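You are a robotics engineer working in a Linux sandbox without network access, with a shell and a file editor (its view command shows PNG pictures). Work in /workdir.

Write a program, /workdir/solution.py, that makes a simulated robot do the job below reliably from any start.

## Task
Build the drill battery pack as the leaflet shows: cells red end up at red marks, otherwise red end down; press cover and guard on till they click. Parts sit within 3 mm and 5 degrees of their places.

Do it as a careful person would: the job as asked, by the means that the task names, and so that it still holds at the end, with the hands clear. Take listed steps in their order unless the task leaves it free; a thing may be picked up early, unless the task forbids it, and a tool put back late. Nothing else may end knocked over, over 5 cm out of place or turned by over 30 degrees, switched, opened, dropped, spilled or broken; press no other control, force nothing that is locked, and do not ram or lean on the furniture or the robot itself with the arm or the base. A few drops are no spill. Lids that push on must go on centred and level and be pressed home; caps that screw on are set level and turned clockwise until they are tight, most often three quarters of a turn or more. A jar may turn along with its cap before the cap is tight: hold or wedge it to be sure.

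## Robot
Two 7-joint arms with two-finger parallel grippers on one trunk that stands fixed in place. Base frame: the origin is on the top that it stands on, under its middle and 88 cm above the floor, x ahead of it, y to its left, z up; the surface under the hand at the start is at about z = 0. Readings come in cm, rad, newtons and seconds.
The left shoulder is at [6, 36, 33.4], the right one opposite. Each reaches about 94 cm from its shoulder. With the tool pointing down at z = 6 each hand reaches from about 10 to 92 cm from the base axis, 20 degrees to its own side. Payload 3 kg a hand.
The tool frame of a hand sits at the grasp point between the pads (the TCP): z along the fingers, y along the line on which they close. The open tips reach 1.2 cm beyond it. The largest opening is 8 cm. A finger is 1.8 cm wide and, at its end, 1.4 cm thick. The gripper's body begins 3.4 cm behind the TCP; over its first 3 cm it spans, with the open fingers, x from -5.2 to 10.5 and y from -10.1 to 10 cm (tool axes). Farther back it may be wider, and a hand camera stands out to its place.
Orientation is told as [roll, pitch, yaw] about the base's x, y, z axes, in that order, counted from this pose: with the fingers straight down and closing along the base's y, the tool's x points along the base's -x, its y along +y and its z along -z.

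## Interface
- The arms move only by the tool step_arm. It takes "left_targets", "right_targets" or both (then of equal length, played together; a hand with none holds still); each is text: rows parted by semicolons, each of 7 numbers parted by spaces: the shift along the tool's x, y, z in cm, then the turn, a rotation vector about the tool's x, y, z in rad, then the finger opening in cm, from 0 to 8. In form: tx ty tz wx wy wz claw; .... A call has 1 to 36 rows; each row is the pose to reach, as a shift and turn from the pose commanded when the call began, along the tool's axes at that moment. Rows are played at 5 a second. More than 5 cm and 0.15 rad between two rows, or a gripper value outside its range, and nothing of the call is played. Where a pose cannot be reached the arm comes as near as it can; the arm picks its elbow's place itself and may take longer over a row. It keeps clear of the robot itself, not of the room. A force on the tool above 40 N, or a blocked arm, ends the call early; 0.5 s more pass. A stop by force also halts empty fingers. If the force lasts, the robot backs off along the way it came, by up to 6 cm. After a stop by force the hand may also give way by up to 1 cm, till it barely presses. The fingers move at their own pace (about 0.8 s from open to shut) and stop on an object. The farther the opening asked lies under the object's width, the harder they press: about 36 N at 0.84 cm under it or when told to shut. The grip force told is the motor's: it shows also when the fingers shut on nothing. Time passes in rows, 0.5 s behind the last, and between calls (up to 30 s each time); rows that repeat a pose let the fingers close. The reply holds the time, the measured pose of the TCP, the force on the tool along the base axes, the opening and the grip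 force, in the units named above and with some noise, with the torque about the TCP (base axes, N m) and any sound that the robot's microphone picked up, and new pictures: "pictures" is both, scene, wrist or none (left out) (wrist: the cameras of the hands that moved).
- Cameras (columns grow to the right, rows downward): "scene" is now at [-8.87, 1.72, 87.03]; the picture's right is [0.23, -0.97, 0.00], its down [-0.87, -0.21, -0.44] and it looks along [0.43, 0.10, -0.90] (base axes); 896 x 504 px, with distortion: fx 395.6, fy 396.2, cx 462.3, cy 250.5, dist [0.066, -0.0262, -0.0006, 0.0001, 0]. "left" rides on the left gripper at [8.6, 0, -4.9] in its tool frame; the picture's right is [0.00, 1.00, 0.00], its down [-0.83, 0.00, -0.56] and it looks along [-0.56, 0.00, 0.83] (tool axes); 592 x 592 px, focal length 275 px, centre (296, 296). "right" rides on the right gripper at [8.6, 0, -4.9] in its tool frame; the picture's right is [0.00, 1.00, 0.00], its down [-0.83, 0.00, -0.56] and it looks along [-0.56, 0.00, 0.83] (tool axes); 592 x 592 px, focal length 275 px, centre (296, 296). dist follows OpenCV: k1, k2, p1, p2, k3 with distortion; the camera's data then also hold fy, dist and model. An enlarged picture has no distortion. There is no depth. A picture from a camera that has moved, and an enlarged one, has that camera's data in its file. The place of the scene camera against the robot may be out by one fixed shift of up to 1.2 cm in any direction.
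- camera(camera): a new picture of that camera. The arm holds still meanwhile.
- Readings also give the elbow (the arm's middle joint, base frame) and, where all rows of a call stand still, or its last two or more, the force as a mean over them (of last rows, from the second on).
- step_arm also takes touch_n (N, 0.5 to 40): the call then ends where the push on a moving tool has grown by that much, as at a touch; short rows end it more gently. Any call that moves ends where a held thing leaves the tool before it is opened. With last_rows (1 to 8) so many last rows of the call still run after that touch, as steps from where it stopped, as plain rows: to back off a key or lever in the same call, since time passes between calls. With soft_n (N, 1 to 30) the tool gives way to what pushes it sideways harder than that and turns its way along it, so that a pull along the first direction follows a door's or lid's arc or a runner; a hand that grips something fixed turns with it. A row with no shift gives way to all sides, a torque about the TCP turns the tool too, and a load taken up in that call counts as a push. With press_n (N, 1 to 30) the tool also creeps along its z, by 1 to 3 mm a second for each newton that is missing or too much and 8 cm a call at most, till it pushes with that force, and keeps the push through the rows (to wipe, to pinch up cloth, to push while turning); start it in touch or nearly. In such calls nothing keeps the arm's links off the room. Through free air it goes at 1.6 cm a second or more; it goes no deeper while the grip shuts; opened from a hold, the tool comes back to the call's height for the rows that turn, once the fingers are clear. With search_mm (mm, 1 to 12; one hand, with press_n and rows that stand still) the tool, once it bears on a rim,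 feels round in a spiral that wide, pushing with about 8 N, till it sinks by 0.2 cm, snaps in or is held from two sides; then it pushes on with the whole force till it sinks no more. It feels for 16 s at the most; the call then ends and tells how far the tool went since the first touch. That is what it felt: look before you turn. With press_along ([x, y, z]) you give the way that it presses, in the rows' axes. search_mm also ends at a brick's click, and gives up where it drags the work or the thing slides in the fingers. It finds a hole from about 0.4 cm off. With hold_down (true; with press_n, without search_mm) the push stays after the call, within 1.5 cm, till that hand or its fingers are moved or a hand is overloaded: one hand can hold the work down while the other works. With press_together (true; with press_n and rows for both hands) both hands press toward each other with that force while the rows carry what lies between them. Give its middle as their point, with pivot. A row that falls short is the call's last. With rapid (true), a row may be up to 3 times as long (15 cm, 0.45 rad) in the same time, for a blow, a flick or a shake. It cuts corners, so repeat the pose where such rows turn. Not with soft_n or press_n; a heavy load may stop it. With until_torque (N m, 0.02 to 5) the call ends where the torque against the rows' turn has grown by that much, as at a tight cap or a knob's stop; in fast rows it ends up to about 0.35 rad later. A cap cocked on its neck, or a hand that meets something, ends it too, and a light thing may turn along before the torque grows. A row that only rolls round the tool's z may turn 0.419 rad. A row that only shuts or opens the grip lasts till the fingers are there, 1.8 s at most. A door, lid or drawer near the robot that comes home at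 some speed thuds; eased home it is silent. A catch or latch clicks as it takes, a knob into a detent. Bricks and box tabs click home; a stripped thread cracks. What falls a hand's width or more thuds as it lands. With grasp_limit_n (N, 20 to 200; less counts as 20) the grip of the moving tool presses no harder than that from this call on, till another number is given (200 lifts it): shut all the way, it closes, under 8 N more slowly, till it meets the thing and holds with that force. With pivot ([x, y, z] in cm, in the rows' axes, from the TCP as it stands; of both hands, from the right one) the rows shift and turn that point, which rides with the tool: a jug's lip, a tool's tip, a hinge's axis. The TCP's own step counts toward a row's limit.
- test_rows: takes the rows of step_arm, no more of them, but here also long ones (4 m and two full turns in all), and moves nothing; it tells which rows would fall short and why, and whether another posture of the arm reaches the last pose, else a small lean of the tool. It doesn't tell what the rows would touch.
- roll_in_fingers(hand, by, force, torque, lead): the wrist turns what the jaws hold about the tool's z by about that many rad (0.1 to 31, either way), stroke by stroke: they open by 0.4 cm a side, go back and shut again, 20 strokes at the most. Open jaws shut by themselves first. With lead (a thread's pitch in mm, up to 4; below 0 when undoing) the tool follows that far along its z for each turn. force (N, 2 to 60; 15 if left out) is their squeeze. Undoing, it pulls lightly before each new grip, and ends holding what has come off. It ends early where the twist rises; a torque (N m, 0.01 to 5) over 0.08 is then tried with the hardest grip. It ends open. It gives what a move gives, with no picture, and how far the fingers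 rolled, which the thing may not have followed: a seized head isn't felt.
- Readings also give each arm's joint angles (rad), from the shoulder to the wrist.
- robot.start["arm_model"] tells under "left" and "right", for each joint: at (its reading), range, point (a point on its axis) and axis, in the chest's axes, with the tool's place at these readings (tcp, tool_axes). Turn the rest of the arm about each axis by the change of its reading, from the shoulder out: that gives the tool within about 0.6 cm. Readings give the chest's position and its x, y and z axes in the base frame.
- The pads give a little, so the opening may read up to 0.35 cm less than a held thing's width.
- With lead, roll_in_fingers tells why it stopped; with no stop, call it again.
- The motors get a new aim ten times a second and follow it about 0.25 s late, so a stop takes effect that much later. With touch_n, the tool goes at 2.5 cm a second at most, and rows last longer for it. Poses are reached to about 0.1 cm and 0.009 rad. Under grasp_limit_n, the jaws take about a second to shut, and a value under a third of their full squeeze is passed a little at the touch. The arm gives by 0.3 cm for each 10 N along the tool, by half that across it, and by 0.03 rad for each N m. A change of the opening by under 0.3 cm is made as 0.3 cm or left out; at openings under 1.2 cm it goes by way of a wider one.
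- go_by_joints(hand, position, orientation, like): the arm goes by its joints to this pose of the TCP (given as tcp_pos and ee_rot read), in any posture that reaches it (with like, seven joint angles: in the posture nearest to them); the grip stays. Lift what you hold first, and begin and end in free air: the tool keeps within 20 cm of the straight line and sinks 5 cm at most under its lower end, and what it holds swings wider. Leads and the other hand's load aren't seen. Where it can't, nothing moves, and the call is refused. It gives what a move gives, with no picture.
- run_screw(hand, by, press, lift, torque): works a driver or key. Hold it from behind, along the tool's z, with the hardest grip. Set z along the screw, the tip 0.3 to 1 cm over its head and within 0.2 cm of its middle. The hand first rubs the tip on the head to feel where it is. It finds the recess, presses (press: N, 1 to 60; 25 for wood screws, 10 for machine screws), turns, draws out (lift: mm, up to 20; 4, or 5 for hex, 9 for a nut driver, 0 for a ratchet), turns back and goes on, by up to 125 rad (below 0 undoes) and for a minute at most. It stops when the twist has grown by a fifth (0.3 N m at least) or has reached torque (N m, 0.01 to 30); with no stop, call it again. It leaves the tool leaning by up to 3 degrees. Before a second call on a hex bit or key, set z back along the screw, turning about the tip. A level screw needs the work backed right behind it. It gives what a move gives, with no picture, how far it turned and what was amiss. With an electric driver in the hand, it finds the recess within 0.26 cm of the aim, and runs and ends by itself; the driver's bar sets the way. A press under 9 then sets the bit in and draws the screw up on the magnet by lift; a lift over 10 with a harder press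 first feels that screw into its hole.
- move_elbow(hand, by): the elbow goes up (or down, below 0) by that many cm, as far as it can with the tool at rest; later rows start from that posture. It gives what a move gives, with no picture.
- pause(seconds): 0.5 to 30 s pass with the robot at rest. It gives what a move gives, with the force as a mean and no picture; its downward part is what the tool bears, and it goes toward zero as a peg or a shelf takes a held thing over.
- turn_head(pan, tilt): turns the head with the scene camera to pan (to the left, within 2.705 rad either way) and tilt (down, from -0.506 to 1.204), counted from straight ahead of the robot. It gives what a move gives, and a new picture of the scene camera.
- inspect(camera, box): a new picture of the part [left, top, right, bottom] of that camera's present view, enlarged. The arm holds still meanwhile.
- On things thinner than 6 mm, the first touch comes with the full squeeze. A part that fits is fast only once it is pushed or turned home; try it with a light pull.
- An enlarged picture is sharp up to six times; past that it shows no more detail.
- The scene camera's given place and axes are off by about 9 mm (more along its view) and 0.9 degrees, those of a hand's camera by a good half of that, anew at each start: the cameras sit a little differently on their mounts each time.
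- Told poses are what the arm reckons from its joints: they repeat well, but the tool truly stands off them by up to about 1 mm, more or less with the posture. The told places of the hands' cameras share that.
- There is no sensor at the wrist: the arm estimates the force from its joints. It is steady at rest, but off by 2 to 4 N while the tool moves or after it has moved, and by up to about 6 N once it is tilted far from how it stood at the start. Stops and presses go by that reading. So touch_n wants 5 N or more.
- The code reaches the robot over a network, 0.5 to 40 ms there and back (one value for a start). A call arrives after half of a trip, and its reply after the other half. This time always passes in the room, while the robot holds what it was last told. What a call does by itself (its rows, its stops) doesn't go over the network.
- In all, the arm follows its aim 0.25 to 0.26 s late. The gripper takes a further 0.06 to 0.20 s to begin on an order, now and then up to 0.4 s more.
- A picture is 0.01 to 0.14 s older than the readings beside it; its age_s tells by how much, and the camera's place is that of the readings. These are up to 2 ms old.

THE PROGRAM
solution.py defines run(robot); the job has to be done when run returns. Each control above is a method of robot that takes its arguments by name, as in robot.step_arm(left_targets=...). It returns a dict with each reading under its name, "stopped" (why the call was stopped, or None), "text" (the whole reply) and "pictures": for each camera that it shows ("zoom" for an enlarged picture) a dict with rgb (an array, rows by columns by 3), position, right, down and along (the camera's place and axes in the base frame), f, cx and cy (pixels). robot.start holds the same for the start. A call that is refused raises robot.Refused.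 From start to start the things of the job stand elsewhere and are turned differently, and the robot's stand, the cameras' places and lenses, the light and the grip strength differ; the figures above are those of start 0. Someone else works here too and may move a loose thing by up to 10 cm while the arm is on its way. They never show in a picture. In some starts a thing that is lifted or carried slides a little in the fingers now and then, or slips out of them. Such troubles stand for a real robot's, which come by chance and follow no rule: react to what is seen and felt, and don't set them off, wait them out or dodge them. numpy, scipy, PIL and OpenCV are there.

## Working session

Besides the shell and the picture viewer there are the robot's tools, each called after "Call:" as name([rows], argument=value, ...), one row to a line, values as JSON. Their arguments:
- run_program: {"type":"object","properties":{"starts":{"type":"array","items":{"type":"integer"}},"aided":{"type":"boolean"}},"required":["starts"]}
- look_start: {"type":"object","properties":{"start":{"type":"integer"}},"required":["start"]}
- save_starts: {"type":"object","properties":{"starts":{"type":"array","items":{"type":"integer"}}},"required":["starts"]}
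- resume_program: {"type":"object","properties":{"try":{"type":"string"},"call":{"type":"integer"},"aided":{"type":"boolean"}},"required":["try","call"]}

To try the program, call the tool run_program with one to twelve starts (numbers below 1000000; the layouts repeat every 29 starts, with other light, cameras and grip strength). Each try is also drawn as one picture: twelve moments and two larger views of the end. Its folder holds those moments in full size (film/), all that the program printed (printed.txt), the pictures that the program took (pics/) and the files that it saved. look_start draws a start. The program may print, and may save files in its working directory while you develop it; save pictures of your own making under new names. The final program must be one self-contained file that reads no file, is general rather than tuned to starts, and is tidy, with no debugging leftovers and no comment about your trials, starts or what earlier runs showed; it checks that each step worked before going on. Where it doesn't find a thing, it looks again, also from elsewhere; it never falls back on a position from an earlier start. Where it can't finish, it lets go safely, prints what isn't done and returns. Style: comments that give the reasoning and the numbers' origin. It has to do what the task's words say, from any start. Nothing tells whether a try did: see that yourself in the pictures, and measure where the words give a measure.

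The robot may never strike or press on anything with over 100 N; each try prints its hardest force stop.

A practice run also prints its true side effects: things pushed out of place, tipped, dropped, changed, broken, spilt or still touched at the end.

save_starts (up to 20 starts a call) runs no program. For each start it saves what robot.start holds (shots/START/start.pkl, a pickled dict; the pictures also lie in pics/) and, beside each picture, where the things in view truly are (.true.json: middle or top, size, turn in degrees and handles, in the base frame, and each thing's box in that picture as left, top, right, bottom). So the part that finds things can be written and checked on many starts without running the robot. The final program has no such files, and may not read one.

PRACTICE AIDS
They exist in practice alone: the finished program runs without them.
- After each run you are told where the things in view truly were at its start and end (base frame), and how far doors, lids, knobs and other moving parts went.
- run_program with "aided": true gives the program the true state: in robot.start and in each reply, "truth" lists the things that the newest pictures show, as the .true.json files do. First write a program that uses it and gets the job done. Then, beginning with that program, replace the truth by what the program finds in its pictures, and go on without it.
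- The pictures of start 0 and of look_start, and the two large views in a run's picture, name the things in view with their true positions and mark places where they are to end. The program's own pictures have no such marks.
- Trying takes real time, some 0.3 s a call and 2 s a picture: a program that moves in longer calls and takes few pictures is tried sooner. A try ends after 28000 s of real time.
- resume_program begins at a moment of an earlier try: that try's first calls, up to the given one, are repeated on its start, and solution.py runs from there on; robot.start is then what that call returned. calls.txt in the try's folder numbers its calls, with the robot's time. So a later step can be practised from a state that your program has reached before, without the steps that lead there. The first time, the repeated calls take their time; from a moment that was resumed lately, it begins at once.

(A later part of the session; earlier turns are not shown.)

```bash
cd /workdir && cat src/dev_hooks.py; ls runs/039_start199 | head -40; grep -v '^  #' runs/039_start199/log.txt | tail -70
```

```text
# ======== dev hooks
import pickle, time, traceback
np.set_printoptions(precision=3, suppress=True, linewidth=200)
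LOG = open('log.txt', 'w')
def log(*a): print(*a, file=LOG, flush=True)
def pk(v): return (dict(rgb=v.raw, f=v.focal, cx=v.centre[0]+.5, cy=v.centre[1]+.5), v.tool, v.opening, v.camera.mount, v.camera.balance)
class Spy:
    def __init__(s, r): s.r, s.n, s.t, s.pics = r, 0, 0, 0
    def __getattr__(s, name):
        a = getattr(s.r, name)
        if name in ('start', 'Refused'): return a
        def f(**k):
            s.n += 1
            try: r = a(**k)
            except s.r.Refused as e:
                s.n -= 1; log('  %s REFUSED %s' % (name, str(e)[:100]), k.get('hand'), np.round(k.get('position', 0), 1), np.round(k.get('orientation', 0), 2), np.round(k.get('like', 0), 1)); raise
            s.t = r.get('time', s.t)
            odd = [l for l in r['text'].split('\n') if not l.startswith(('left_', 'right_', 'time', 'chest', 'head', 'truth', 'left joints allow', 'right joints allow', 'hardest', 'stops so far', 'every row'))]
            if name in ('step_arm', 'go_by_joints'):
                h = k.get('hand') or ('left' if 'left_targets' in k else 'right')
                log('  #%d %.1f %s %s' % (s.n, s.t, name[:4], h[0]), np.round(r[h+'_tcp_pos'], 2), 'o%.2f' % r[h+'_opening'], 'F', r[h+'_contact_force'], 'q', np.round(r[h+'_joint angles'], 1), {x: y for x, y in k.items() if x.endswith(('_n', '_mm'))} or '', ' | '.join(odd)[:700 if 'press_n' in k else 200])
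            elif name == 'test_rows' and odd: log('  #%d' % s.n, name, ' | '.join(odd)[:200])
            elif name != 'test_rows': log('  #%d %s' % (s.n, name))
            return r
        return f
def wrap(cls, name, before=None, after=None):
    old = getattr(cls, name)
    def f(s, *a, **k):
        if before: before(s, *a)
        r = old(s, *a, **k)
        if after: after(s, r, *a)
        return r
    setattr(cls, name, f)
def d_stand(s): return '%s c%.1f tilt%.2f yaw%.0f' % (s.arm.side[0], s.cost, np.arccos(np.clip(-s.tool[2, 2], -1, 1)), np.degrees(np.arctan2(-s.tool[1, 0], -s.tool[0, 0])))
def dump(job):
    st = dict(arms=[dict(mount=a.camera.mount, balance=a.camera.balance, case=a.case, parked=a.parked) for a in job.arms], red_up=job.red_up, hues=job.scene.hues, others=job.scene.others,
              parts=[(p.kind, p.frame) for p in job.scene.parts], done={k: (p.kind, p.frame) for k, p in job.scene.packed.items()}, free=np.packbits(job.scene.free))
    pickle.dump(st, open('state%03d.pkl' % job.robot.n, 'wb'))
wrap(Job, 'do', lambda s, step: (log('STEP', step, 'after call', s.robot.n, 'cpu %.0f' % time.process_time()), dump(s) if step in ((-2, 1), 'plate', 'cover', 'guard') else 0))
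wrap(Job, 'fetch', lambda s, r: log(' route %.1f' % r.cost, r.part.kind, r.part.frame[:3, 3].round(1), r.part.frame[:3, 2].round(2), d_stand(r.pick), 'gap', r.pick.hold.gap, '->', d_stand(r.place)))
wrap(Job, 'shove', lambda s, part, stand, move: log(' SHOVE', part.kind, part.frame[:3, 3], d_stand(stand), stand.tool[:3, 3], stand.tool[:3, 1], move))
wrap(Job, 'set_aside', lambda s, *a: log(' ASIDE'))
wrap(Job, 'confirm', lambda s, *a: LAST.update(share=0, n=0), lambda s, r, arm, part: log('  confirm %.2f (%d)' % (LAST['share'], LAST['n']), LAST['frame'][:3, 3]-s.seats(part.kind)[0][:3, 3]))
wrap(Job, 'press_home', None, lambda s, r, *a: log('  press_home', r))
wrap(Job, 'find_parts', lambda s, views, known: pickle.dump([pk(v) for v in views], open('views%03d.pkl' % s.robot.n, 'wb')), lambda s, r, views, known: log(' found', r, [(p.kind[:2], *p.frame[:2, 3].round(1).tolist(), round(float(p.frame[2, 2]), 2)) for p in s.scene.parts]))
wrap(Job, 'calibrate', None, lambda s, r, arm, lift: log(' cal', arm.side, arm.case[:3, 3], heading(arm.case), between(pose(CAMERA_PLACE, CAMERA_AXES), arm.camera.mount)))
wrap(Scene, 'refit', None, lambda s, r, view, part: log('  refit %.2f' % r[1], r[0][:3, 3]-part.frame[:3, 3], between(part.frame, r[0])[3:]))
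_fit = fit_part
LAST = {}
def fit_part(views, kind, *a, **k):
    r = _fit(views, kind, *a, **k); LAST['share'] = max(LAST.get('share', 0), r[1]); LAST['n'] = LAST.get('n', 0)+1; LAST['view'] = views[-1] if views else None; LAST['frame'] = r[0]; return r
def _held_before(s, viewer, holder): LAST.update(hold=holder.hold.frame, share=0, n=0)
def _held(s, r, viewer, holder):
    log('  held %.2f (%d)' % (LAST['share'], LAST['n']), holder.hold.frame[:3, 3]-LAST['hold'][:3, 3], Rotation.from_matrix(holder.hold.frame[:3, :3]@LAST['hold'][:3, :3].T).as_rotvec())
    if holder.load.kind != 'cell' or LAST['share'] < .75: pickle.dump((pk(LAST['view']), holder.load.kind, holder.tool@holder.hold.frame), open('held%03d.pkl' % s.robot.n, 'wb'))
wrap(Job, 'find_held', _held_before, _held)
wrap(Job, 'lower', None, lambda s, r, arm, tool: log('  lowered %.2f' % r, between(tool, arm.tool)))
wrap(Arm, 'push', None, lambda s, r, *a: log('  pushed', r, 'part z %.2f' % ((s.tool@s.hold.frame)[2, 3]-s.case[2, 3]), s.reply[s.side+'_torque']))
_shown = shown
def _cc(s):
    def shown2(*a):
        r = _shown(*a); LAST['cc'].append(round(float(r), 2)); return r
    LAST['cc'] = []; globals()['shown'] = shown2
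def _cc2(s, r): globals()['shown'] = _shown; log('  cells', LAST['cc'], len(r))
wrap(Job, 'check_cells', _cc, _cc2)
_init = Trouble.__init__
def _tr(s, *a): log(' TROUBLE', *a); Exception.__init__(s, *a)
Trouble.__init__ = _tr
STATE = None
def restore(job, st):
    for a, e in zip(job.arms, st['arms']): a.camera.mount, a.camera.balance, a.case, a.parked = e['mount'], e['balance'], e['case'], e['parked']
    sc = job.scene = Scene(job.right.case); job.red_up = st['red_up']; sc.hues, sc.others = st['hues'], st['others']
    sc.free = np.unpackbits(st['free'])[:sc.free.size].reshape(sc.free.shape).astype(bool)
    sc.parts = [Part(*p) for p in st['parts']]; sc.packed = {k: Part(*p) for k, p in st['done'].items()}
_run = run
def run(robot):
    try: _run(Spy(robot))
    except Exception: log(traceback.format_exc()); raise
    log('END cpu %.0f' % time.process_time())

def resumed(robot, start, state):
    full = pickle.load(open('/workdir/shots/%d/start.pkl' % (start % 29), 'rb'))
    log('start keys', [k for k in full if k not in robot.start], list(robot.start['pictures']))
    for k in full: robot.start.setdefault(k, full[k])
    robot.start['pictures'] = full['pictures']
    job = Job(Spy(robot)); restore(job, pickle.load(open('/workdir/runs/' + state, 'rb')))
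    return job
calls.txt
film
film.png
log.txt
pics
printed.txt
solution.py
state040.pkl
views040.pkl
views227.pkl
views237.pkl
views253.pkl
views263.pkl
views279.pkl
views289.pkl
views303.pkl
views313.pkl
views327.pkl
views337.pkl
views351.pkl
views361.pkl
  lowered 1.94 [-0.038  0.025 -1.942  0.003 -0.004 -0.001]
  pushed None part z 0.25 [0.4, 0.38, 0.08]
STEP (2, 1) after call 100 cpu 44
 route 1.2 cell [38.5 34.4  3. ] [-0. -0. -1.] r c0.3 tilt0.00 yaw110 gap 1.4 -> r c0.9 tilt0.00 yaw90
  refit 0.87 [0.028 0.035 0.004] [-0.001  0.001  0.003]
  held 0.99 (2) [ 0.166  0.011 -0.092] [ 0.002 -0.01  -0.   ]
  lowered 1.82 [ 0.041  0.016 -1.817  0.     0.001 -0.002]
  pushed None part z 0.24 [0.08, 0.36, -0.03]
STEP (-2, -1) after call 115 cpu 44
 route 0.9 cell [32.3 34.4  3.1] [ 0. -0.  1.] r c0.3 tilt0.00 yaw78 gap 1.4 -> r c0.6 tilt0.00 yaw-180
  refit 0.89 [-0.025  0.036  0.011] [ 0.001 -0.     0.007]
  held 1.00 (2) [ 0.12   0.01  -0.073] [ 0.004 -0.012 -0.001]
  lowered 0.12 [ 0.01   0.049 -0.118 -0.001 -0.002 -0.001]
STEP (-1, -1) after call 129 cpu 45
 route 2.3 cell [32.3 39.6  3. ] [ 0. -0. -1.] r c1.1 tilt0.25 yaw-102 gap 1.4 -> r c1.0 tilt0.25 yaw-90
  go_by_joints REFUSED it found no way there; nothing moved right [32.3 39.6 16. ] [ 0.    0.25 -1.77] [ 1.   0.9  0.4  1.3 -0.3  0.8 -3.1]
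  refit 0.87 [0.013 0.01  0.006] [-0.     0.001  0.002]
  held 0.91 (2) [ 0.225  0.011 -0.139] [ 0.003 -0.007  0.001]
  lowered 0.20 [ 0.144  0.008 -0.17   0.003  0.005  0.   ]
STEP (0, -1) after call 145 cpu 46
 route 1.8 cell [38.5 39.6  3.1] [0. 0. 1.] r c0.4 tilt0.25 yaw-124 gap 1.4 -> r c1.1 tilt0.25 yaw-90
  refit 0.86 [0.035 0.082 0.007] [ 0.    -0.001 -0.003]
  held 0.88 (2) [ 0.148  0.011 -0.098] [ 0.004 -0.011  0.001]
  lowered 0.16 [ 0.116  0.056 -0.136  0.001 -0.001  0.003]
STEP (1, -1) after call 159 cpu 48
 route 4.7 cell [38.5 44.8  3.1] [-0.  0.  1.] l c1.2 tilt0.00 yaw83 gap 1.4 -> r c1.0 tilt0.00 yaw-90
  refit 0.92 [-0.012 -0.01   0.012] [-0.    -0.002  0.01 ]
  go_by_joints REFUSED it found no way there; nothing moved left [38.   1.4 30. ] [-1.57 -0.   -0.  ] [ 0.2 -0.2  0.3  2.7  2.   1.4 -1. ]
  go_by_joints REFUSED it found no way there; nothing moved left [38.   1.4 30. ] [-1.57 -0.   -0.  ] [ 0.2 -0.2  0.3  2.7  2.   1.4 -1. ]
  held 0.98 (2) [ 0.178 -0.021  0.144] [ 0.001  0.011 -0.001]
  held 1.00 (2) [-0.022  0.012  0.137] [ 0.     0.003 -0.   ]
  lowered 0.09 [ 0.08   0.007 -0.087 -0.002 -0.001 -0.002]
STEP (2, -1) after call 192 cpu 50
 route 7.7 cell [36.7 48.6  2.2] [0. 0. 1.] l c3.4 tilt0.65 yaw-90 gap 1.4 -> l c2.6 tilt0.65 yaw-90
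  refit 0.69 [0.023 0.026 0.007] [-0.     0.001  0.01 ]
  held 0.84 (2) [ 0.129 -0.005 -0.045] [0.    0.001 0.   ]
 TROUBLE the left hand has no room to set the cell down
 ASIDE
 TROUBLE the cell slipped out of the left hand
  cells [0.0, 0.94, 0.89, 0.0, 0.95, 0.0, 0.89, 0.0, 0.95, 0.0, 0.89, 0.0, 0.0, 0.94, 0.89, 0.0, 0.0, 0.94, 0.89, 0.0, 0.95, 0.0, 0.89, 0.0, 0.95, 0.0, 0.89, 0.0, 0.0, 0.94, 0.89, 0.0, 0.0, 0.0, 0.82, 0.0, 0.89, 0.0] 0
 found True [('co', 37.4, -9.2, 1.0), ('pl', 21.3, -11.5, 0.99), ('gu', 35.7, 8.8, 1.0), ('ce', 45.1, 17.7, 0.0)]
 found True [('co', 37.4, -9.2, 1.0), ('pl', 21.2, -11.5, 0.99), ('gu', 35.7, 8.8, 1.0), ('ce', 45.1, 17.7, 0.0)]
STEP (2, -1) after call 237 cpu 68
 TROUBLE no hand can take the cell
  cells [0.0, 0.94, 0.89, 0.0, 0.95, 0.0, 0.89, 0.0, 0.95, 0.0, 0.89, 0.0, 0.0, 0.94, 0.89, 0.0, 0.0, 0.94, 0.89, 0.0, 0.95, 0.0, 0.89, 0.0, 0.95, 0.0, 0.89, 0.0, 0.0, 0.94, 0.89, 0.0, 0.0, 0.0, 0.77, 0.0, 0.89, 0.0] 0
 found True [('co', 37.4, -9.2, 1.0), ('pl', 21.3, -11.5, 0.99), ('gu', 35.7, 8.8, 1.0), ('ce', 45.1, 17.7, -0.0)]
 found True [('co', 37.4, -9.2, 1.0), ('pl', 21.2, -11.5, 0.99), ('gu', 35.7, 8.8, 1.0), ('ce', 45.1, 17.7, 0.0)]
STEP (2, -1) after call 263 cpu 107
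 TROUBLE no hand can take the cell
  cells [0.0, 0.94, 0.89, 0.0, 0.95, 0.0, 0.89, 0.0, 0.95, 0.0, 0.89, 0.0, 0.0, 0.94, 0.89, 0.0, 0.0, 0.94, 0.89, 0.0, 0.95, 0.0, 0.89, 0.0, 0.95, 0.0, 0.89, 0.0, 0.0, 0.94, 0.89, 0.0, 0.0, 0.0, 0.85, 0.0, 0.89, 0.0] 0
 found True [('co', 37.4, -9.2, 1.0), ('pl', 21.3, -11.4, 0.99), ('gu', 35.7, 8.8, 1.0), ('ce', 45.1, 17.7, 0.0)]
 found True [('co', 37.4, -9.2, 1.0), ('pl', 21.2, -11.4, 0.99), ('gu', 35.7, 8.8, 1.0), ('ce', 45.1, 17.7, 0.0)]
STEP (2, -1) after call 289 cpu 145
 TROUBLE no hand can take the cell
  cells [0.0, 0.94, 0.89, 0.0, 0.95, 0.0, 0.89, 0.0, 0.93, 0.0, 0.89, 0.0, 0.0, 0.94, 0.89, 0.0, 0.0, 0.94, 0.89, 0.0, 0.95, 0.0, 0.89, 0.0, 0.95, 0.0, 0.89, 0.0, 0.0, 0.94, 0.89, 0.0, 0.0, 0.0, 0.77, 0.0, 0.89, 0.0] 0
 found True [('co', 37.4, -9.2, 1.0), ('pl', 21.3, -11.4, 0.99), ('gu', 35.7, 8.8, 1.0), ('ce', 45.1, 17.7, -0.0)]
 found True [('co', 37.4, -9.2, 1.0), ('pl', 21.2, -11.4, 0.99), ('gu', 35.7, 8.8, 1.0), ('ce', 45.1, 17.7, 0.0)]
STEP (2, -1) after call 313 cpu 183
 TROUBLE no hand can take the cell
  cells [0.0, 0.94, 0.89, 0.0, 0.95, 0.0, 0.89, 0.0, 0.95, 0.0, 0.89, 0.0, 0.0, 0.94, 0.89, 0.0, 0.0, 0.94, 0.89, 0.0, 0.95, 0.0, 0.89, 0.0, 0.95, 0.0, 0.89, 0.0, 0.0, 0.94, 0.89, 0.0, 0.0, 0.03, 0.85, 0.0, 0.89, 0.0] 0
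 found True [('co', 37.4, -9.2, 1.0), ('pl', 21.3, -11.4, 0.99), ('gu', 35.7, 8.8, 1.0), ('ce', 45.1, 17.7, -0.0)]
 found True [('co', 37.4, -9.2, 1.0), ('pl', 21.2, -11.4, 0.99), ('gu', 35.7, 8.8, 1.0), ('ce', 45.1, 17.7, 0.0)]
STEP (2, -1) after call 337 cpu 214
 TROUBLE no hand can take the cell
  cells [0.0, 0.94, 0.89, 0.0, 0.94, 0.0, 0.89, 0.0, 0.95, 0.0, 0.89, 0.0, 0.0, 0.94, 0.89, 0.0, 0.0, 0.94, 0.89, 0.0, 0.95, 0.0, 0.89, 0.0, 0.95, 0.0, 0.89, 0.0, 0.0, 0.94, 0.89, 0.0, 0.0, 0.0, 0.76, 0.0, 0.89, 0.0] 0
 found True [('co', 37.4, -9.2, 1.0), ('pl', 21.3, -11.4, 0.99), ('gu', 35.7, 8.8, 1.0), ('ce', 45.1, 17.7, 0.0)]
 found True [('co', 37.4, -9.2, 1.0), ('pl', 21.2, -11.4, 0.99), ('gu', 35.7, 8.8, 1.0), ('ce', 45.1, 17.7, 0.0)]
STEP (2, -1) after call 361 cpu 256
 TROUBLE no hand can take the cell
END cpu 275
```

```bash
cd /workdir && grep -n "STEP (2, -1) after call 192" -A32 runs/039_start199/log.txt | cut -c1-230; cat t_why2.py; cat t_plan.py; cat t_sv.py; cat src/dev_common.py
```

```text
228:STEP (2, -1) after call 192 cpu 50
229- route 7.7 cell [36.7 48.6  2.2] [0. 0. 1.] l c3.4 tilt0.65 yaw-90 gap 1.4 -> l c2.6 tilt0.65 yaw-90
230-  #193 337.2 go_b r [ 33.99 -16.19  37.96] o2.86 F [1.3, 0.1, 1.8] q [ 0.8 -0.7 -0.2  2.6 -0.1  1.3 -0.8]  
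231-  #194 340.5 go_b r [ 27.98 -55.77  48.05] o2.86 F [2.1, -2.8, 1.4] q [-0.7 -0.8  0.   2.4  0.   1.6 -0.7]  
232-  #195 343.2 go_b l [36.7  48.69 39.99] o3.58 F [-2.1, 0.8, -1.4] q [ 0.5 -0.9 -0.4  2.7 -0.9  1.6 -1.2]  
233-  #196 346.1 step l [36.65 48.61  9.86] o3.58 F [-2.6, 1.1, -0.3] q [ 0.5 -0.  -0.7  2.9 -1.4  0.7 -0.5]  
234-  #197 camera
235-  refit 0.69 [0.023 0.026 0.007] [-0.     0.001  0.01 ]
236-  #199 349.8 step l [36.67 48.66  3.9 ] o3.58 F [-0.9, 1.5, 0.2] q [ 0.5  0.3 -0.7  2.8 -1.5  0.4 -0.3] {'touch_n': 8} 
237-  #200 351.1 step l [36.67 48.66  3.91] o2.13 F [-0.8, 1.5, 0.6] q [ 0.5  0.3 -0.7  2.8 -1.5  0.4 -0.3]  
238-  #202 353.7 step l [36.67 48.66 30.02] o2.13 F [-0.6, 1.7, -1.4] q [ 0.5 -0.8 -0.5  2.8 -1.   1.3 -1. ]  
239-  #203 355.5 go_b l [25.66  7.69 29.96] o2.13 F [-1.4, 1.3, -1.7] q [ 1.1 -0.2  0.   2.4 -0.3  1.6 -0.4]  
240-  #204 357.6 step l [25.67  7.7  11.16] o2.13 F [-1.6, 0.8, -0.4] q [ 1.   0.2  0.1  2.5 -0.3  1.1 -0.2]  
241-  #205 inspect
242-  held 0.84 (2) [ 0.129 -0.005 -0.045] [0.    0.001 0.   ]
243- TROUBLE the left hand has no room to set the cell down
244- ASIDE
245-  #207 360.6 step l [25.62  7.75 40.02] o2.13 F [-0.9, 1.5, -0.9] q [ 1.1 -0.3  0.   2.2 -0.3  1.8 -0.4]  
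246-  #208 363.1 go_b l [46.81 35.04 39.98] o2.13 F [0.4, 0.7, -0.2] q [ 0.2 -0.7 -0.   2.7 -0.7  0.9 -1.8]  
247-  #209 364.8 step l [46.72 35.01 25.34] o0.00 F [-1.5, 1.3, 0.2] q [ 0.1 -0.4  0.   2.8 -1.1  0.6 -1.4]  heard: thud | stopped in row 7 (left hand): the held thing left the tool; the commanded pose is now the measured one
248- TROUBLE the cell slipped out of the left hand
249-  #211 366.8 step l [46.72 35.   40.05] o0.00 F [0.5, 1.3, -0.8] q [ 0.2 -0.7 -0.   2.7 -0.7  0.9 -1.8]  
250-  #212 369.1 go_b l [27.98 55.74 47.97] o0.00 F [-0.1, -0.3, 0.2] q [-0.7 -0.8  0.   2.4  0.   1.6 -0.7]  
251-  #213 371.1 go_b r [ 33.98 -16.22  37.97] o2.86 F [2.9, -0.7, 2.0] q [-0.3 -0.9  0.7  2.5  0.5  1.4  0.1]  
252-  #214 373.9 go_b r [33.81 13.04 30.03] o2.86 F [3.1, -2.4, 0.0] q [ 1.   0.3 -0.1  1.8  0.5  1.5  0.8]  
253-  #215 inspect
254-  cells [0.0, 0.94, 0.89, 0.0, 0.95, 0.0, 0.89, 0.0, 0.95, 0.0, 0.89, 0.0, 0.0, 0.94, 0.89, 0.0, 0.0, 0.94, 0.89, 0.0, 0.95, 0.0, 0.89, 0.0, 0.95, 0.0, 0.89, 0.0, 0.0, 0.94, 0.89, 0.0, 0.0, 0.0, 0.82, 0.0, 0.89, 0.0] 0
255-  #217 375.6 step r [33.8  12.99 40.04] o2.86 F [2.2, 0.7, 2.1] q [ 0.9  0.2 -0.   1.6  0.5  1.7  0.8]  
256-  #218 380.2 go_b r [40.83 25.94 39.95] o2.86 F [1.2, -1.2, 0.8] q [ 1.   0.5  0.1  1.2 -0.1  1.4 -2. ]  
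257-  #219 camera
258-  #220 382.4 go_b r [39.35  7.96 32.  ] o2.86 F [1.5, 0.3, 0.5] q [ 0.5  0.   0.4  2.1 -0.   1.  -2.2]  
259-  #221 camera
260-  #222 384.0 go_b r [ 37.77 -12.96  32.  ] o2.86 F [3.8, -1.7, 1.4] q [ 0.6 -0.5 -0.   2.6 -0.   1.  -1.9]  
# t_why2.py K x y : best options for the part near x,y, with the room of each piece of the hand
from t_plan import *
N=np.cumsum([0]+[len(block((-1.9, 1.9), (-10.1, 10.1), (-3.4, -3.4), 0.8))])
def pieces():
    P=HAND_POINTS; cam=(P[:,0]>3.3)&(P[:,2]>-10); box=(P[:,0]<-1.95)&(abs(P[:,1])<1.7)&(P[:,2]>-8.1)&(P[:,0]!=-2.4)&(P[:,0]!=-3.2); fl=P[:,2]<-10.1
    return dict(cam=P[cam],box=P[box],flange=P[fl],body=P[~cam&~box&~fl])
def why(sc,part,arms,top=14):
    ch=Chart(sc); rows=[]; PC=pieces()
    for h in holds(part):
        fr,ex=alike(part,h); tools=np.array(fr)@inverse(h.frame)
        f=ch.room(apply_all(tools,finger_points(h.opening)),0); R={n:ch.room(apply_all(tools,p)) for n,p in PC.items()}
        for k in range(len(tools)):
            r=[int(R[n][k]) for n in PC]
            rows.append((h.cost+ex[k]+min(FINGER_COSTS[f[k]],20)+min(HAND_COSTS[min(r)],20)+10*sum(x==0 for x in r),h,tools[k],f[k],r,ex[k]))
    rows.sort(key=lambda r:r[0]); n=0
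    for c,h,t,f,r,ex in rows[:400]:
        out=[]
        for a in arms:
            j=a.posture(t); out.append('%s crowd %.1f strain %s link %s'%(a.side[0],a.crowding(t[None])[0],None if j is None else round(float(a.strain(j[None])[0]),1),None if j is None else ch.room(a.link_points(j[None]))[0]))
        if t[2,2]>0: continue
        print('%.1f hold %.1f+%.1f gap %.1f'%(c,h.cost,ex,h.gap),t[:3,3].round(1),'z',t[:3,2].round(2),'x',t[:3,0].round(1),'fing',f,dict(zip(PC,r)),' | '.join(out)); n+=1
        if n>=top: break
if __name__=='__main__':
    k=sys.argv[1]; sc=scene_of(f'tmp/st/start{k}/state.pkl' if k.isdigit() else k); x,y=map(float,sys.argv[2:4]); arms=arms_for(int(k if k.isdigit() else k.split('start')[1].split('/')[0]))
    part=min(sc.parts,key=lambda p:length(p.frame[:2,3]-(x,y)))
    if len(sys.argv)>4: sc.parts=[part]
    why(sc,part,arms)
# offline planning of the whole job from a state pkl (uses Job.do with stubs)
from t_meet import *
exec(open('/workdir/src/f_job.py').read())
def desc(s):
    z=s.tool[:3,2]; return '%s c%.1f tilt%.2f yaw%.0f%s'%(s.arm.side[0].upper(),s.cost,np.arccos(np.clip(-z[2],-1,1)),np.degrees(np.arctan2(-s.tool[1,0],-s.tool[0,0])),'' if s.hold.gap==WIDE else ' gap%.1f'%s.hold.gap)
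def plan_all(k,sc,thr=4):
    r=Rb(); r.start=pickle.load(open(f'shots/{k%29}/start.pkl','rb')); job=Job(r); job.scene=sc; arms=job.arms
    job.red_up={(c,r):(c%2==0)==(r<0) for r in (1,-1) for c in range(-2,3)}; t0=time.time(); txt=[]; T=[t0]; cur={}
    def dt(): T.append(time.time()); return T[-1]-T[-2]
    def fetch(route):
        cost,part,pick,place=route; extra=''; d=dt()
        if pick.arm is not place.arm:
            pick.arm.hold=pick.hold; pick.arm.load=part; m=meetings(pick.arm,place.arm,Chart(sc)); extra=' meet %d %.1f'%(len(m),m[0][0].cost+m[0][1].cost if m else -1)
        mv=sidestep(shift(z=1.2)@pick.tool,pick.hold,part.kind,Chart(sc,[part]))
        if mv.any(): extra+=' SIDE %s'%mv.round(1)
        if mv.any() or cost-2.5*(pick.arm is not place.arm)>thr or 'meet 0' in extra: txt.append('   %.1f %s (%.0f,%.0f%s) %s -> %s%s [%.0fs]'%(cost,part.kind,*part.frame[:2,3],'' if part.upright else ' lying',desc(pick),desc(place),extra,d))
        part.frame=place.tool@place.hold.frame; place.arm.aim=place.tool; cur['p']=part; dt(); return place.arm
    def fit_in(arm,step): sc.parts.remove(cur['p']); sc.packed[step]=cur['p']
    def aside(arm,spots): 
        p=cur['p']; txt.append('     aside at %s z %s'%(p.frame[:3,3].round(1),p.frame[:3,2].round(2)))
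        if p.kind=='guard' and p.frame[2,2]>0: p.frame=shift(*p.frame[:2,3],.9*sc.inside(BOARD,p.frame[:2,3]))@turn(z=heading(p.frame))
    def shove(part,stand,way): txt.append('   SHOVE %s %s by %s %s tcp %s [%.0fs]'%(part.kind,part.frame[:3,3].round(1),way.round(2),desc(stand),(stand.tool[:3,3].round(1),stand.tool[:3,1].round(2)),dt())); part.frame=shift(*way)@part.frame
    job.fetch,job.fit_in,job.set_aside,job.shove=fetch,fit_in,aside,shove
    for step in job.steps_left():
        if not sc.packed: job.free_tucked(); txt.append('   -- %.0fs'%dt())
        if step=='plate': job.free_guard(); txt.append('   -- %.0fs'%dt())
        try: job.do(step)
        except Trouble as e: txt.append('   FAIL %s %s'%(step,e))
    print(k%29,'%.0fs'%(time.time()-t0)); print('\n'.join(txt),flush=True)
if __name__=='__main__':
    for f in sys.argv[1:]:
        if f.isdigit(): f=f'tmp/st/start{f}/state.pkl'
        sc=scene_of(f); k=int(f.split('start')[1].split('/')[0])
        plan_all(k,sc)
# replays surveys offline through Job.survey; saves tmp/st/start<K>/state.pkl
from t_cal2 import *
exec(open('/workdir/src/f_job.py').read())
_settle=Scene.settle; SH=[]
def settle(s,views,kind,guess):
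    r=_settle(s,views,kind,guess); SH.append((kind[:2],round(r[1],2))); return r
Scene.settle=settle
def replay(d):
    k=int(d.split('start')[1]); r=Rb(); r.start=pickle.load(open(f'shots/{k%29}/start.pkl','rb')); job=Job(r); vs=run_views(d); t0=time.time()
    first=[]
    for arm in job.arms:
        f=f'{d}/pics/000_{arm.side}.json'; p=json.load(open(f)); p['rgb']=np.array(Image.open(f[:-4]+'png').convert('RGB'))
        axes=Rotation.from_matrix(np.array([p['right'],p['down'],p['along']]).T).as_matrix()@CAMERA_AXES.T
        first.append(View(p,pose(p['position']-axes@CAMERA_PLACE,axes),8,arm.camera))
        def look(points=None,arm=arm):
            v=vs.pop(0); assert v.side==arm.side[0]; v.camera=arm.camera; return v
        arm.look=look
    job.visit=lambda *a:True; SH.clear()
    views=first+job.calibrate(job.left)+job.calibrate(job.right)
    job.scene=Scene(job.right.case); ok=job.find_parts(views,[])
    print(k,k%29,ok,[round((heading(a.case)+PI/2)*1e3,1) for a in job.arms],' '.join('%s%.2f'%(a if a!='ce' else '',b) for a,b in SH),'%.0fs'%(time.time()-t0),flush=True)
    st=dict(arms=[dict(mount=a.camera.mount, balance=a.camera.balance, case=a.case, parked=a.parked) for a in job.arms], red_up=job.red_up, hues=job.scene.hues, others=job.scene.others,
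              parts=[(p.kind, p.frame) for p in job.scene.parts], done={}, free=np.packbits(job.scene.free))
    os.makedirs(f'tmp/st/start{k}',exist_ok=True); pickle.dump(st,open(f'tmp/st/start{k}/state.pkl','wb'))
    return job,views
if __name__=='__main__':
    for d in sys.argv[1:]: replay(d)

import pickle,time
np.set_printoptions(precision=3,suppress=True,linewidth=200)
def go(a,T,quiet=False):
    Q=a.postures(T)
    if not len(Q): print('no ik',T[:3,3]); return False
    c=a.strain(Q)+.05*((Q-a.joints)**2).sum(1); q=Q[c.argmin()]
    ok=a.swing(T,q)
    if not quiet or not ok: print(a.side,'go',T[:3,3],'cost %.1f'%a.strain(q),q,ok,'dq %.2f'%abs(q-a.joints).max(),a.reply['time'])
    return ok
def park(a):
    s=a.pivots[0]; go(a,tool_pose((s[0]+27,s[1]+np.sign(s[1])*2,52)),True)
def aimcam(target,dist,yaw,pitch,off):
    T=tool_pose((0,0,0),yaw,pitch); c=T@pose(CAMERA_PLACE,CAMERA_AXES)
    return shift(*(target-apply(c,(off[0],off[1],dist))))@T
def say(a,what):
    r=a.reply
    print(what,a.side,'tcp',a.tool[:3,3],'lag',between(a.aim,a.tool),'F',a.force,'open',a.opening,r[a.side+'_grasp_force'],'stop',r['stopped'],'q',a.joints,'| ',[l for l in r['text'].split('\n') if not l.startswith(('left_','right_','time','chest','head','truth'))][:3])
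def save(name,v):
    pickle.dump((dict(rgb=v.raw,f=v.focal,cx=v.centre[0]+.5,cy=v.centre[1]+.5),v.tool,v.opening,v.camera.mount),open(name+'.pkl','wb'))
    cv2.imwrite('my_'+name+'.png',v.raw[...,::-1])
```

View /workdir/runs/039_start199/film.png

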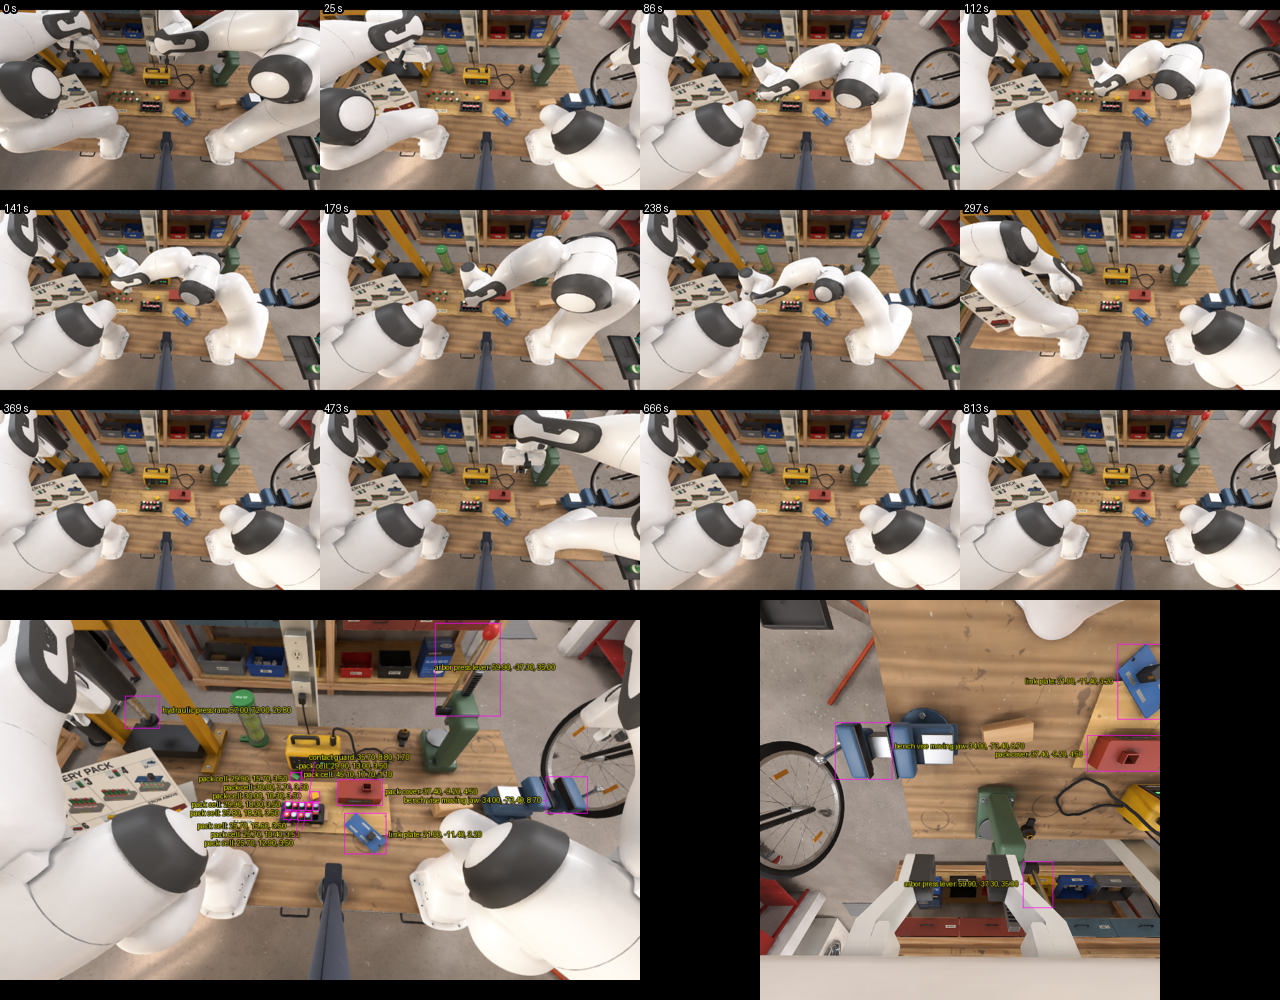

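```bash
cd /workdir && cat t_meet.py | head -30; cat t_cal2.py | head -30; cat t_find2.py; cat tmp/hm3.py; cat build.sh; cat tr.sh
```

```text
from sv import *
class Rb: pass
def arms_for(k):
    r=Rb(); r.start=pickle.load(open(f'shots/{k%29}/start.pkl','rb')); return Arm(r,'right'),Arm(r,'left')
def scene_of(f):
    st=pickle.load(open(f,'rb')); sc=Scene(st['arms'][0]['case']); sc.others=np.pad(st['others'],((0,sc.shape[0]-len(st['others'])),(0,0)),'edge'); sc.parts=[Part(*p) for p in st['parts']]; sc.packed={k:Part(*p) for k,p in st['done'].items()}; return sc
if __name__=='__main__':
  R,L=arms_for(17); sc=scene_of('runs/016_start17/state039.pkl')
  print(L.low,L.high,R.low,R.high)
  L.hold=cell_hold(False); L.aim=tool_pose((41.8,43.5,4.7),np.radians(-106))
  hub=tool_pose((34,16.2,38)); q0=L.posture(hub)
  for g,t in meetings(L,R,Chart(sc))[:8]:
    path=np.linspace(q0,g.joints,20); T=L.forward(path)[0]
    print('%.1f %.1f'%(g.cost,t.cost),g.joints.round(1),t.joints.round(1),'x',g.tool[:3,0].round(1),'z',g.tool[:3,2].round(1),'minz %.1f'%T[:,2,3].min(),Rotation.from_matrix(g.tool[:3,:3]@DOWN).as_euler('xyz').round(2))
from t_meet import *
import json,re
from PIL import Image
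def run_views(d,upto=41):
    pics=[f for f in sorted(glob.glob(d+'/pics/*.json')) if not os.path.basename(f).startswith('000')]; out=[]; last=None; cams={'l':Camera(),'r':Camera()}
    for l in open(d+'/log.txt'):
        m=re.match(r'  #(\d+) \S+ (step|go_b) ([lr]) \[(.*?)\] o(\S+)',l)
        if m: last=(m[3],np.array(m[4].split(),float),float(m[5]))
        m=re.match(r'  #(\d+) (camera|inspect)',l)
        if m:
            if int(m[1])>upto: break
            f=pics.pop(0); p=json.load(open(f)); p['rgb']=np.array(Image.open(f[:-4]+'png').convert('RGB'))
            axes=Rotation.from_matrix(np.array([p['right'],p['down'],p['along']]).T).as_matrix()
            v=View(p,pose(last[1],axes@CAMERA_AXES.T),last[2],cams[last[0]]); v.side=last[0]; v.kind=m[2]; out.append(v)
    return out
if __name__=='__main__':
  for d in sorted(glob.glob('runs/02[012]_*')):
    vs=run_views(d); txt=d[-7:]
    for side in 'lr':
        V=[v for v in vs if v.side==side]; cam=V[0].camera; S=[]
        case=find_case(V[0],V[0].tool[:2,3]-(6,0),30); res=[]
        for n,v in enumerate(V):
            if n>3 and not v.shows(v.project(apply(case,block((-8,8),(-4,4),(0,0),20)))).all(): continue
            rough=find_case(v,case[:2,3],10)
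            if rough is None: continue
            seen,sh=fit_part([v],'case',rough,[1,1,1,.1,.1,.1],(0.5,0.25,0.12,0.08)); S.append((v,inverse(v.frame)@seen)); case,miss=calibrate(cam,S)
            if n==3: res.append('%5.1f m%.2f'%((heading(case)+PI/2)*1e3,miss))
        txt+='  %s: %s -> %5.1f m%.2f n%d %s'%(side,res[0],(heading(case)+PI/2)*1e3,miss,len(S),(case[:3,3]-(27.8,round((case[1,3]-3)/5)*5+3,3.3)).round(2))
    print(txt,flush=True)
# t_find2.py RUN... : mid-job surveys again, with the pack as the log tells
from t_find import *
import re
for run in sys.argv[1:]:
    d='runs/'+run; st=pickle.load(open(sorted(glob.glob(d+'/state*.pkl'))[0],'rb')); case=st['arms'][0]['case']
    steps=[(int(m.group(2)),m.group(1)) for m in re.finditer(r'STEP (.*) after call (\d+)',open(d+'/log.txt').read())]
    fs=sorted(glob.glob(d+'/views*.pkl'))[1:]
    for f in fs[:4]+fs[4:][-2:]:
        n=int(f[-7:-4]); done=list(dict.fromkeys(s for c,s in steps if c<n))[:-1]; sc=Scene(case)
        for s in done:
            if s[0]=='(': c,r=eval(s); sc.packed[c,r]=Part('cell',case@shift(c*PITCH,r*ROW,.15))
            else: sc.packed[s]=Part(s,case@shift(z={'plate':2.3,'cover':-1.1}[s]))
        vs=[unpk(t) for t in pickle.load(open(f,'rb'))]; SH.clear(); t0=time.time()
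        for kind,k in COUNTS.items(): sc.find(vs,kind,k-sum(p.kind==kind for p in sc.packed.values()))
        print(run[4:],n,len(vs),'%.0fs'%(time.time()-t0),'miss',13-len(sc.packed)-len(sc.parts),[(p.kind[:2],*p.frame[:3,3].round(1).tolist(),round(float(p.frame[2,2]),2),round(max([x[2] for x in SH if x[1] is p.frame]),2)) for p in sc.parts if p.kind=='guard' or p.kind=='cell' and not p.upright],flush=True)
import sys; sys.path.insert(0,'/workdir')
from t_plan import *
sc=scene_of(sys.argv[1]); x0,x1,y0,y1,g=map(float,sys.argv[2:7])
xs=np.arange(x0,x1+.01,g)
for y in np.arange(y0,y1+.01,g):
    i=((np.c_[xs,np.full(len(xs),y)]-CORNER)/sc.GRAIN+.5).astype(int)
    print('%4.1f'%y,' '.join('%4.1f'%v if v else '   .' for v in sc.others[i[:,0],i[:,1]]))
print('    ',' '.join('%4.1f'%v for v in xs))
#!/bin/bash
# build.sh [dev files...] ; no argument = final
cd /workdir; cat src/[a-f]_*.py "$@" > solution.py; python -c "import ast;ast.parse(open('solution.py').read())"; wc -l solution.py
#!/bin/sh
# tr.sh RUNDIR [before] : the lines round each trouble
grep -v '^  #' runs/$1/log.txt | grep -B${2:-3} -A0 TROUBLE | sed -E "s/\('ce', ([0-9.-]+), ([0-9.-]+), (-?1\.0)\), //g" | cut -c1-${3:-230}
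```

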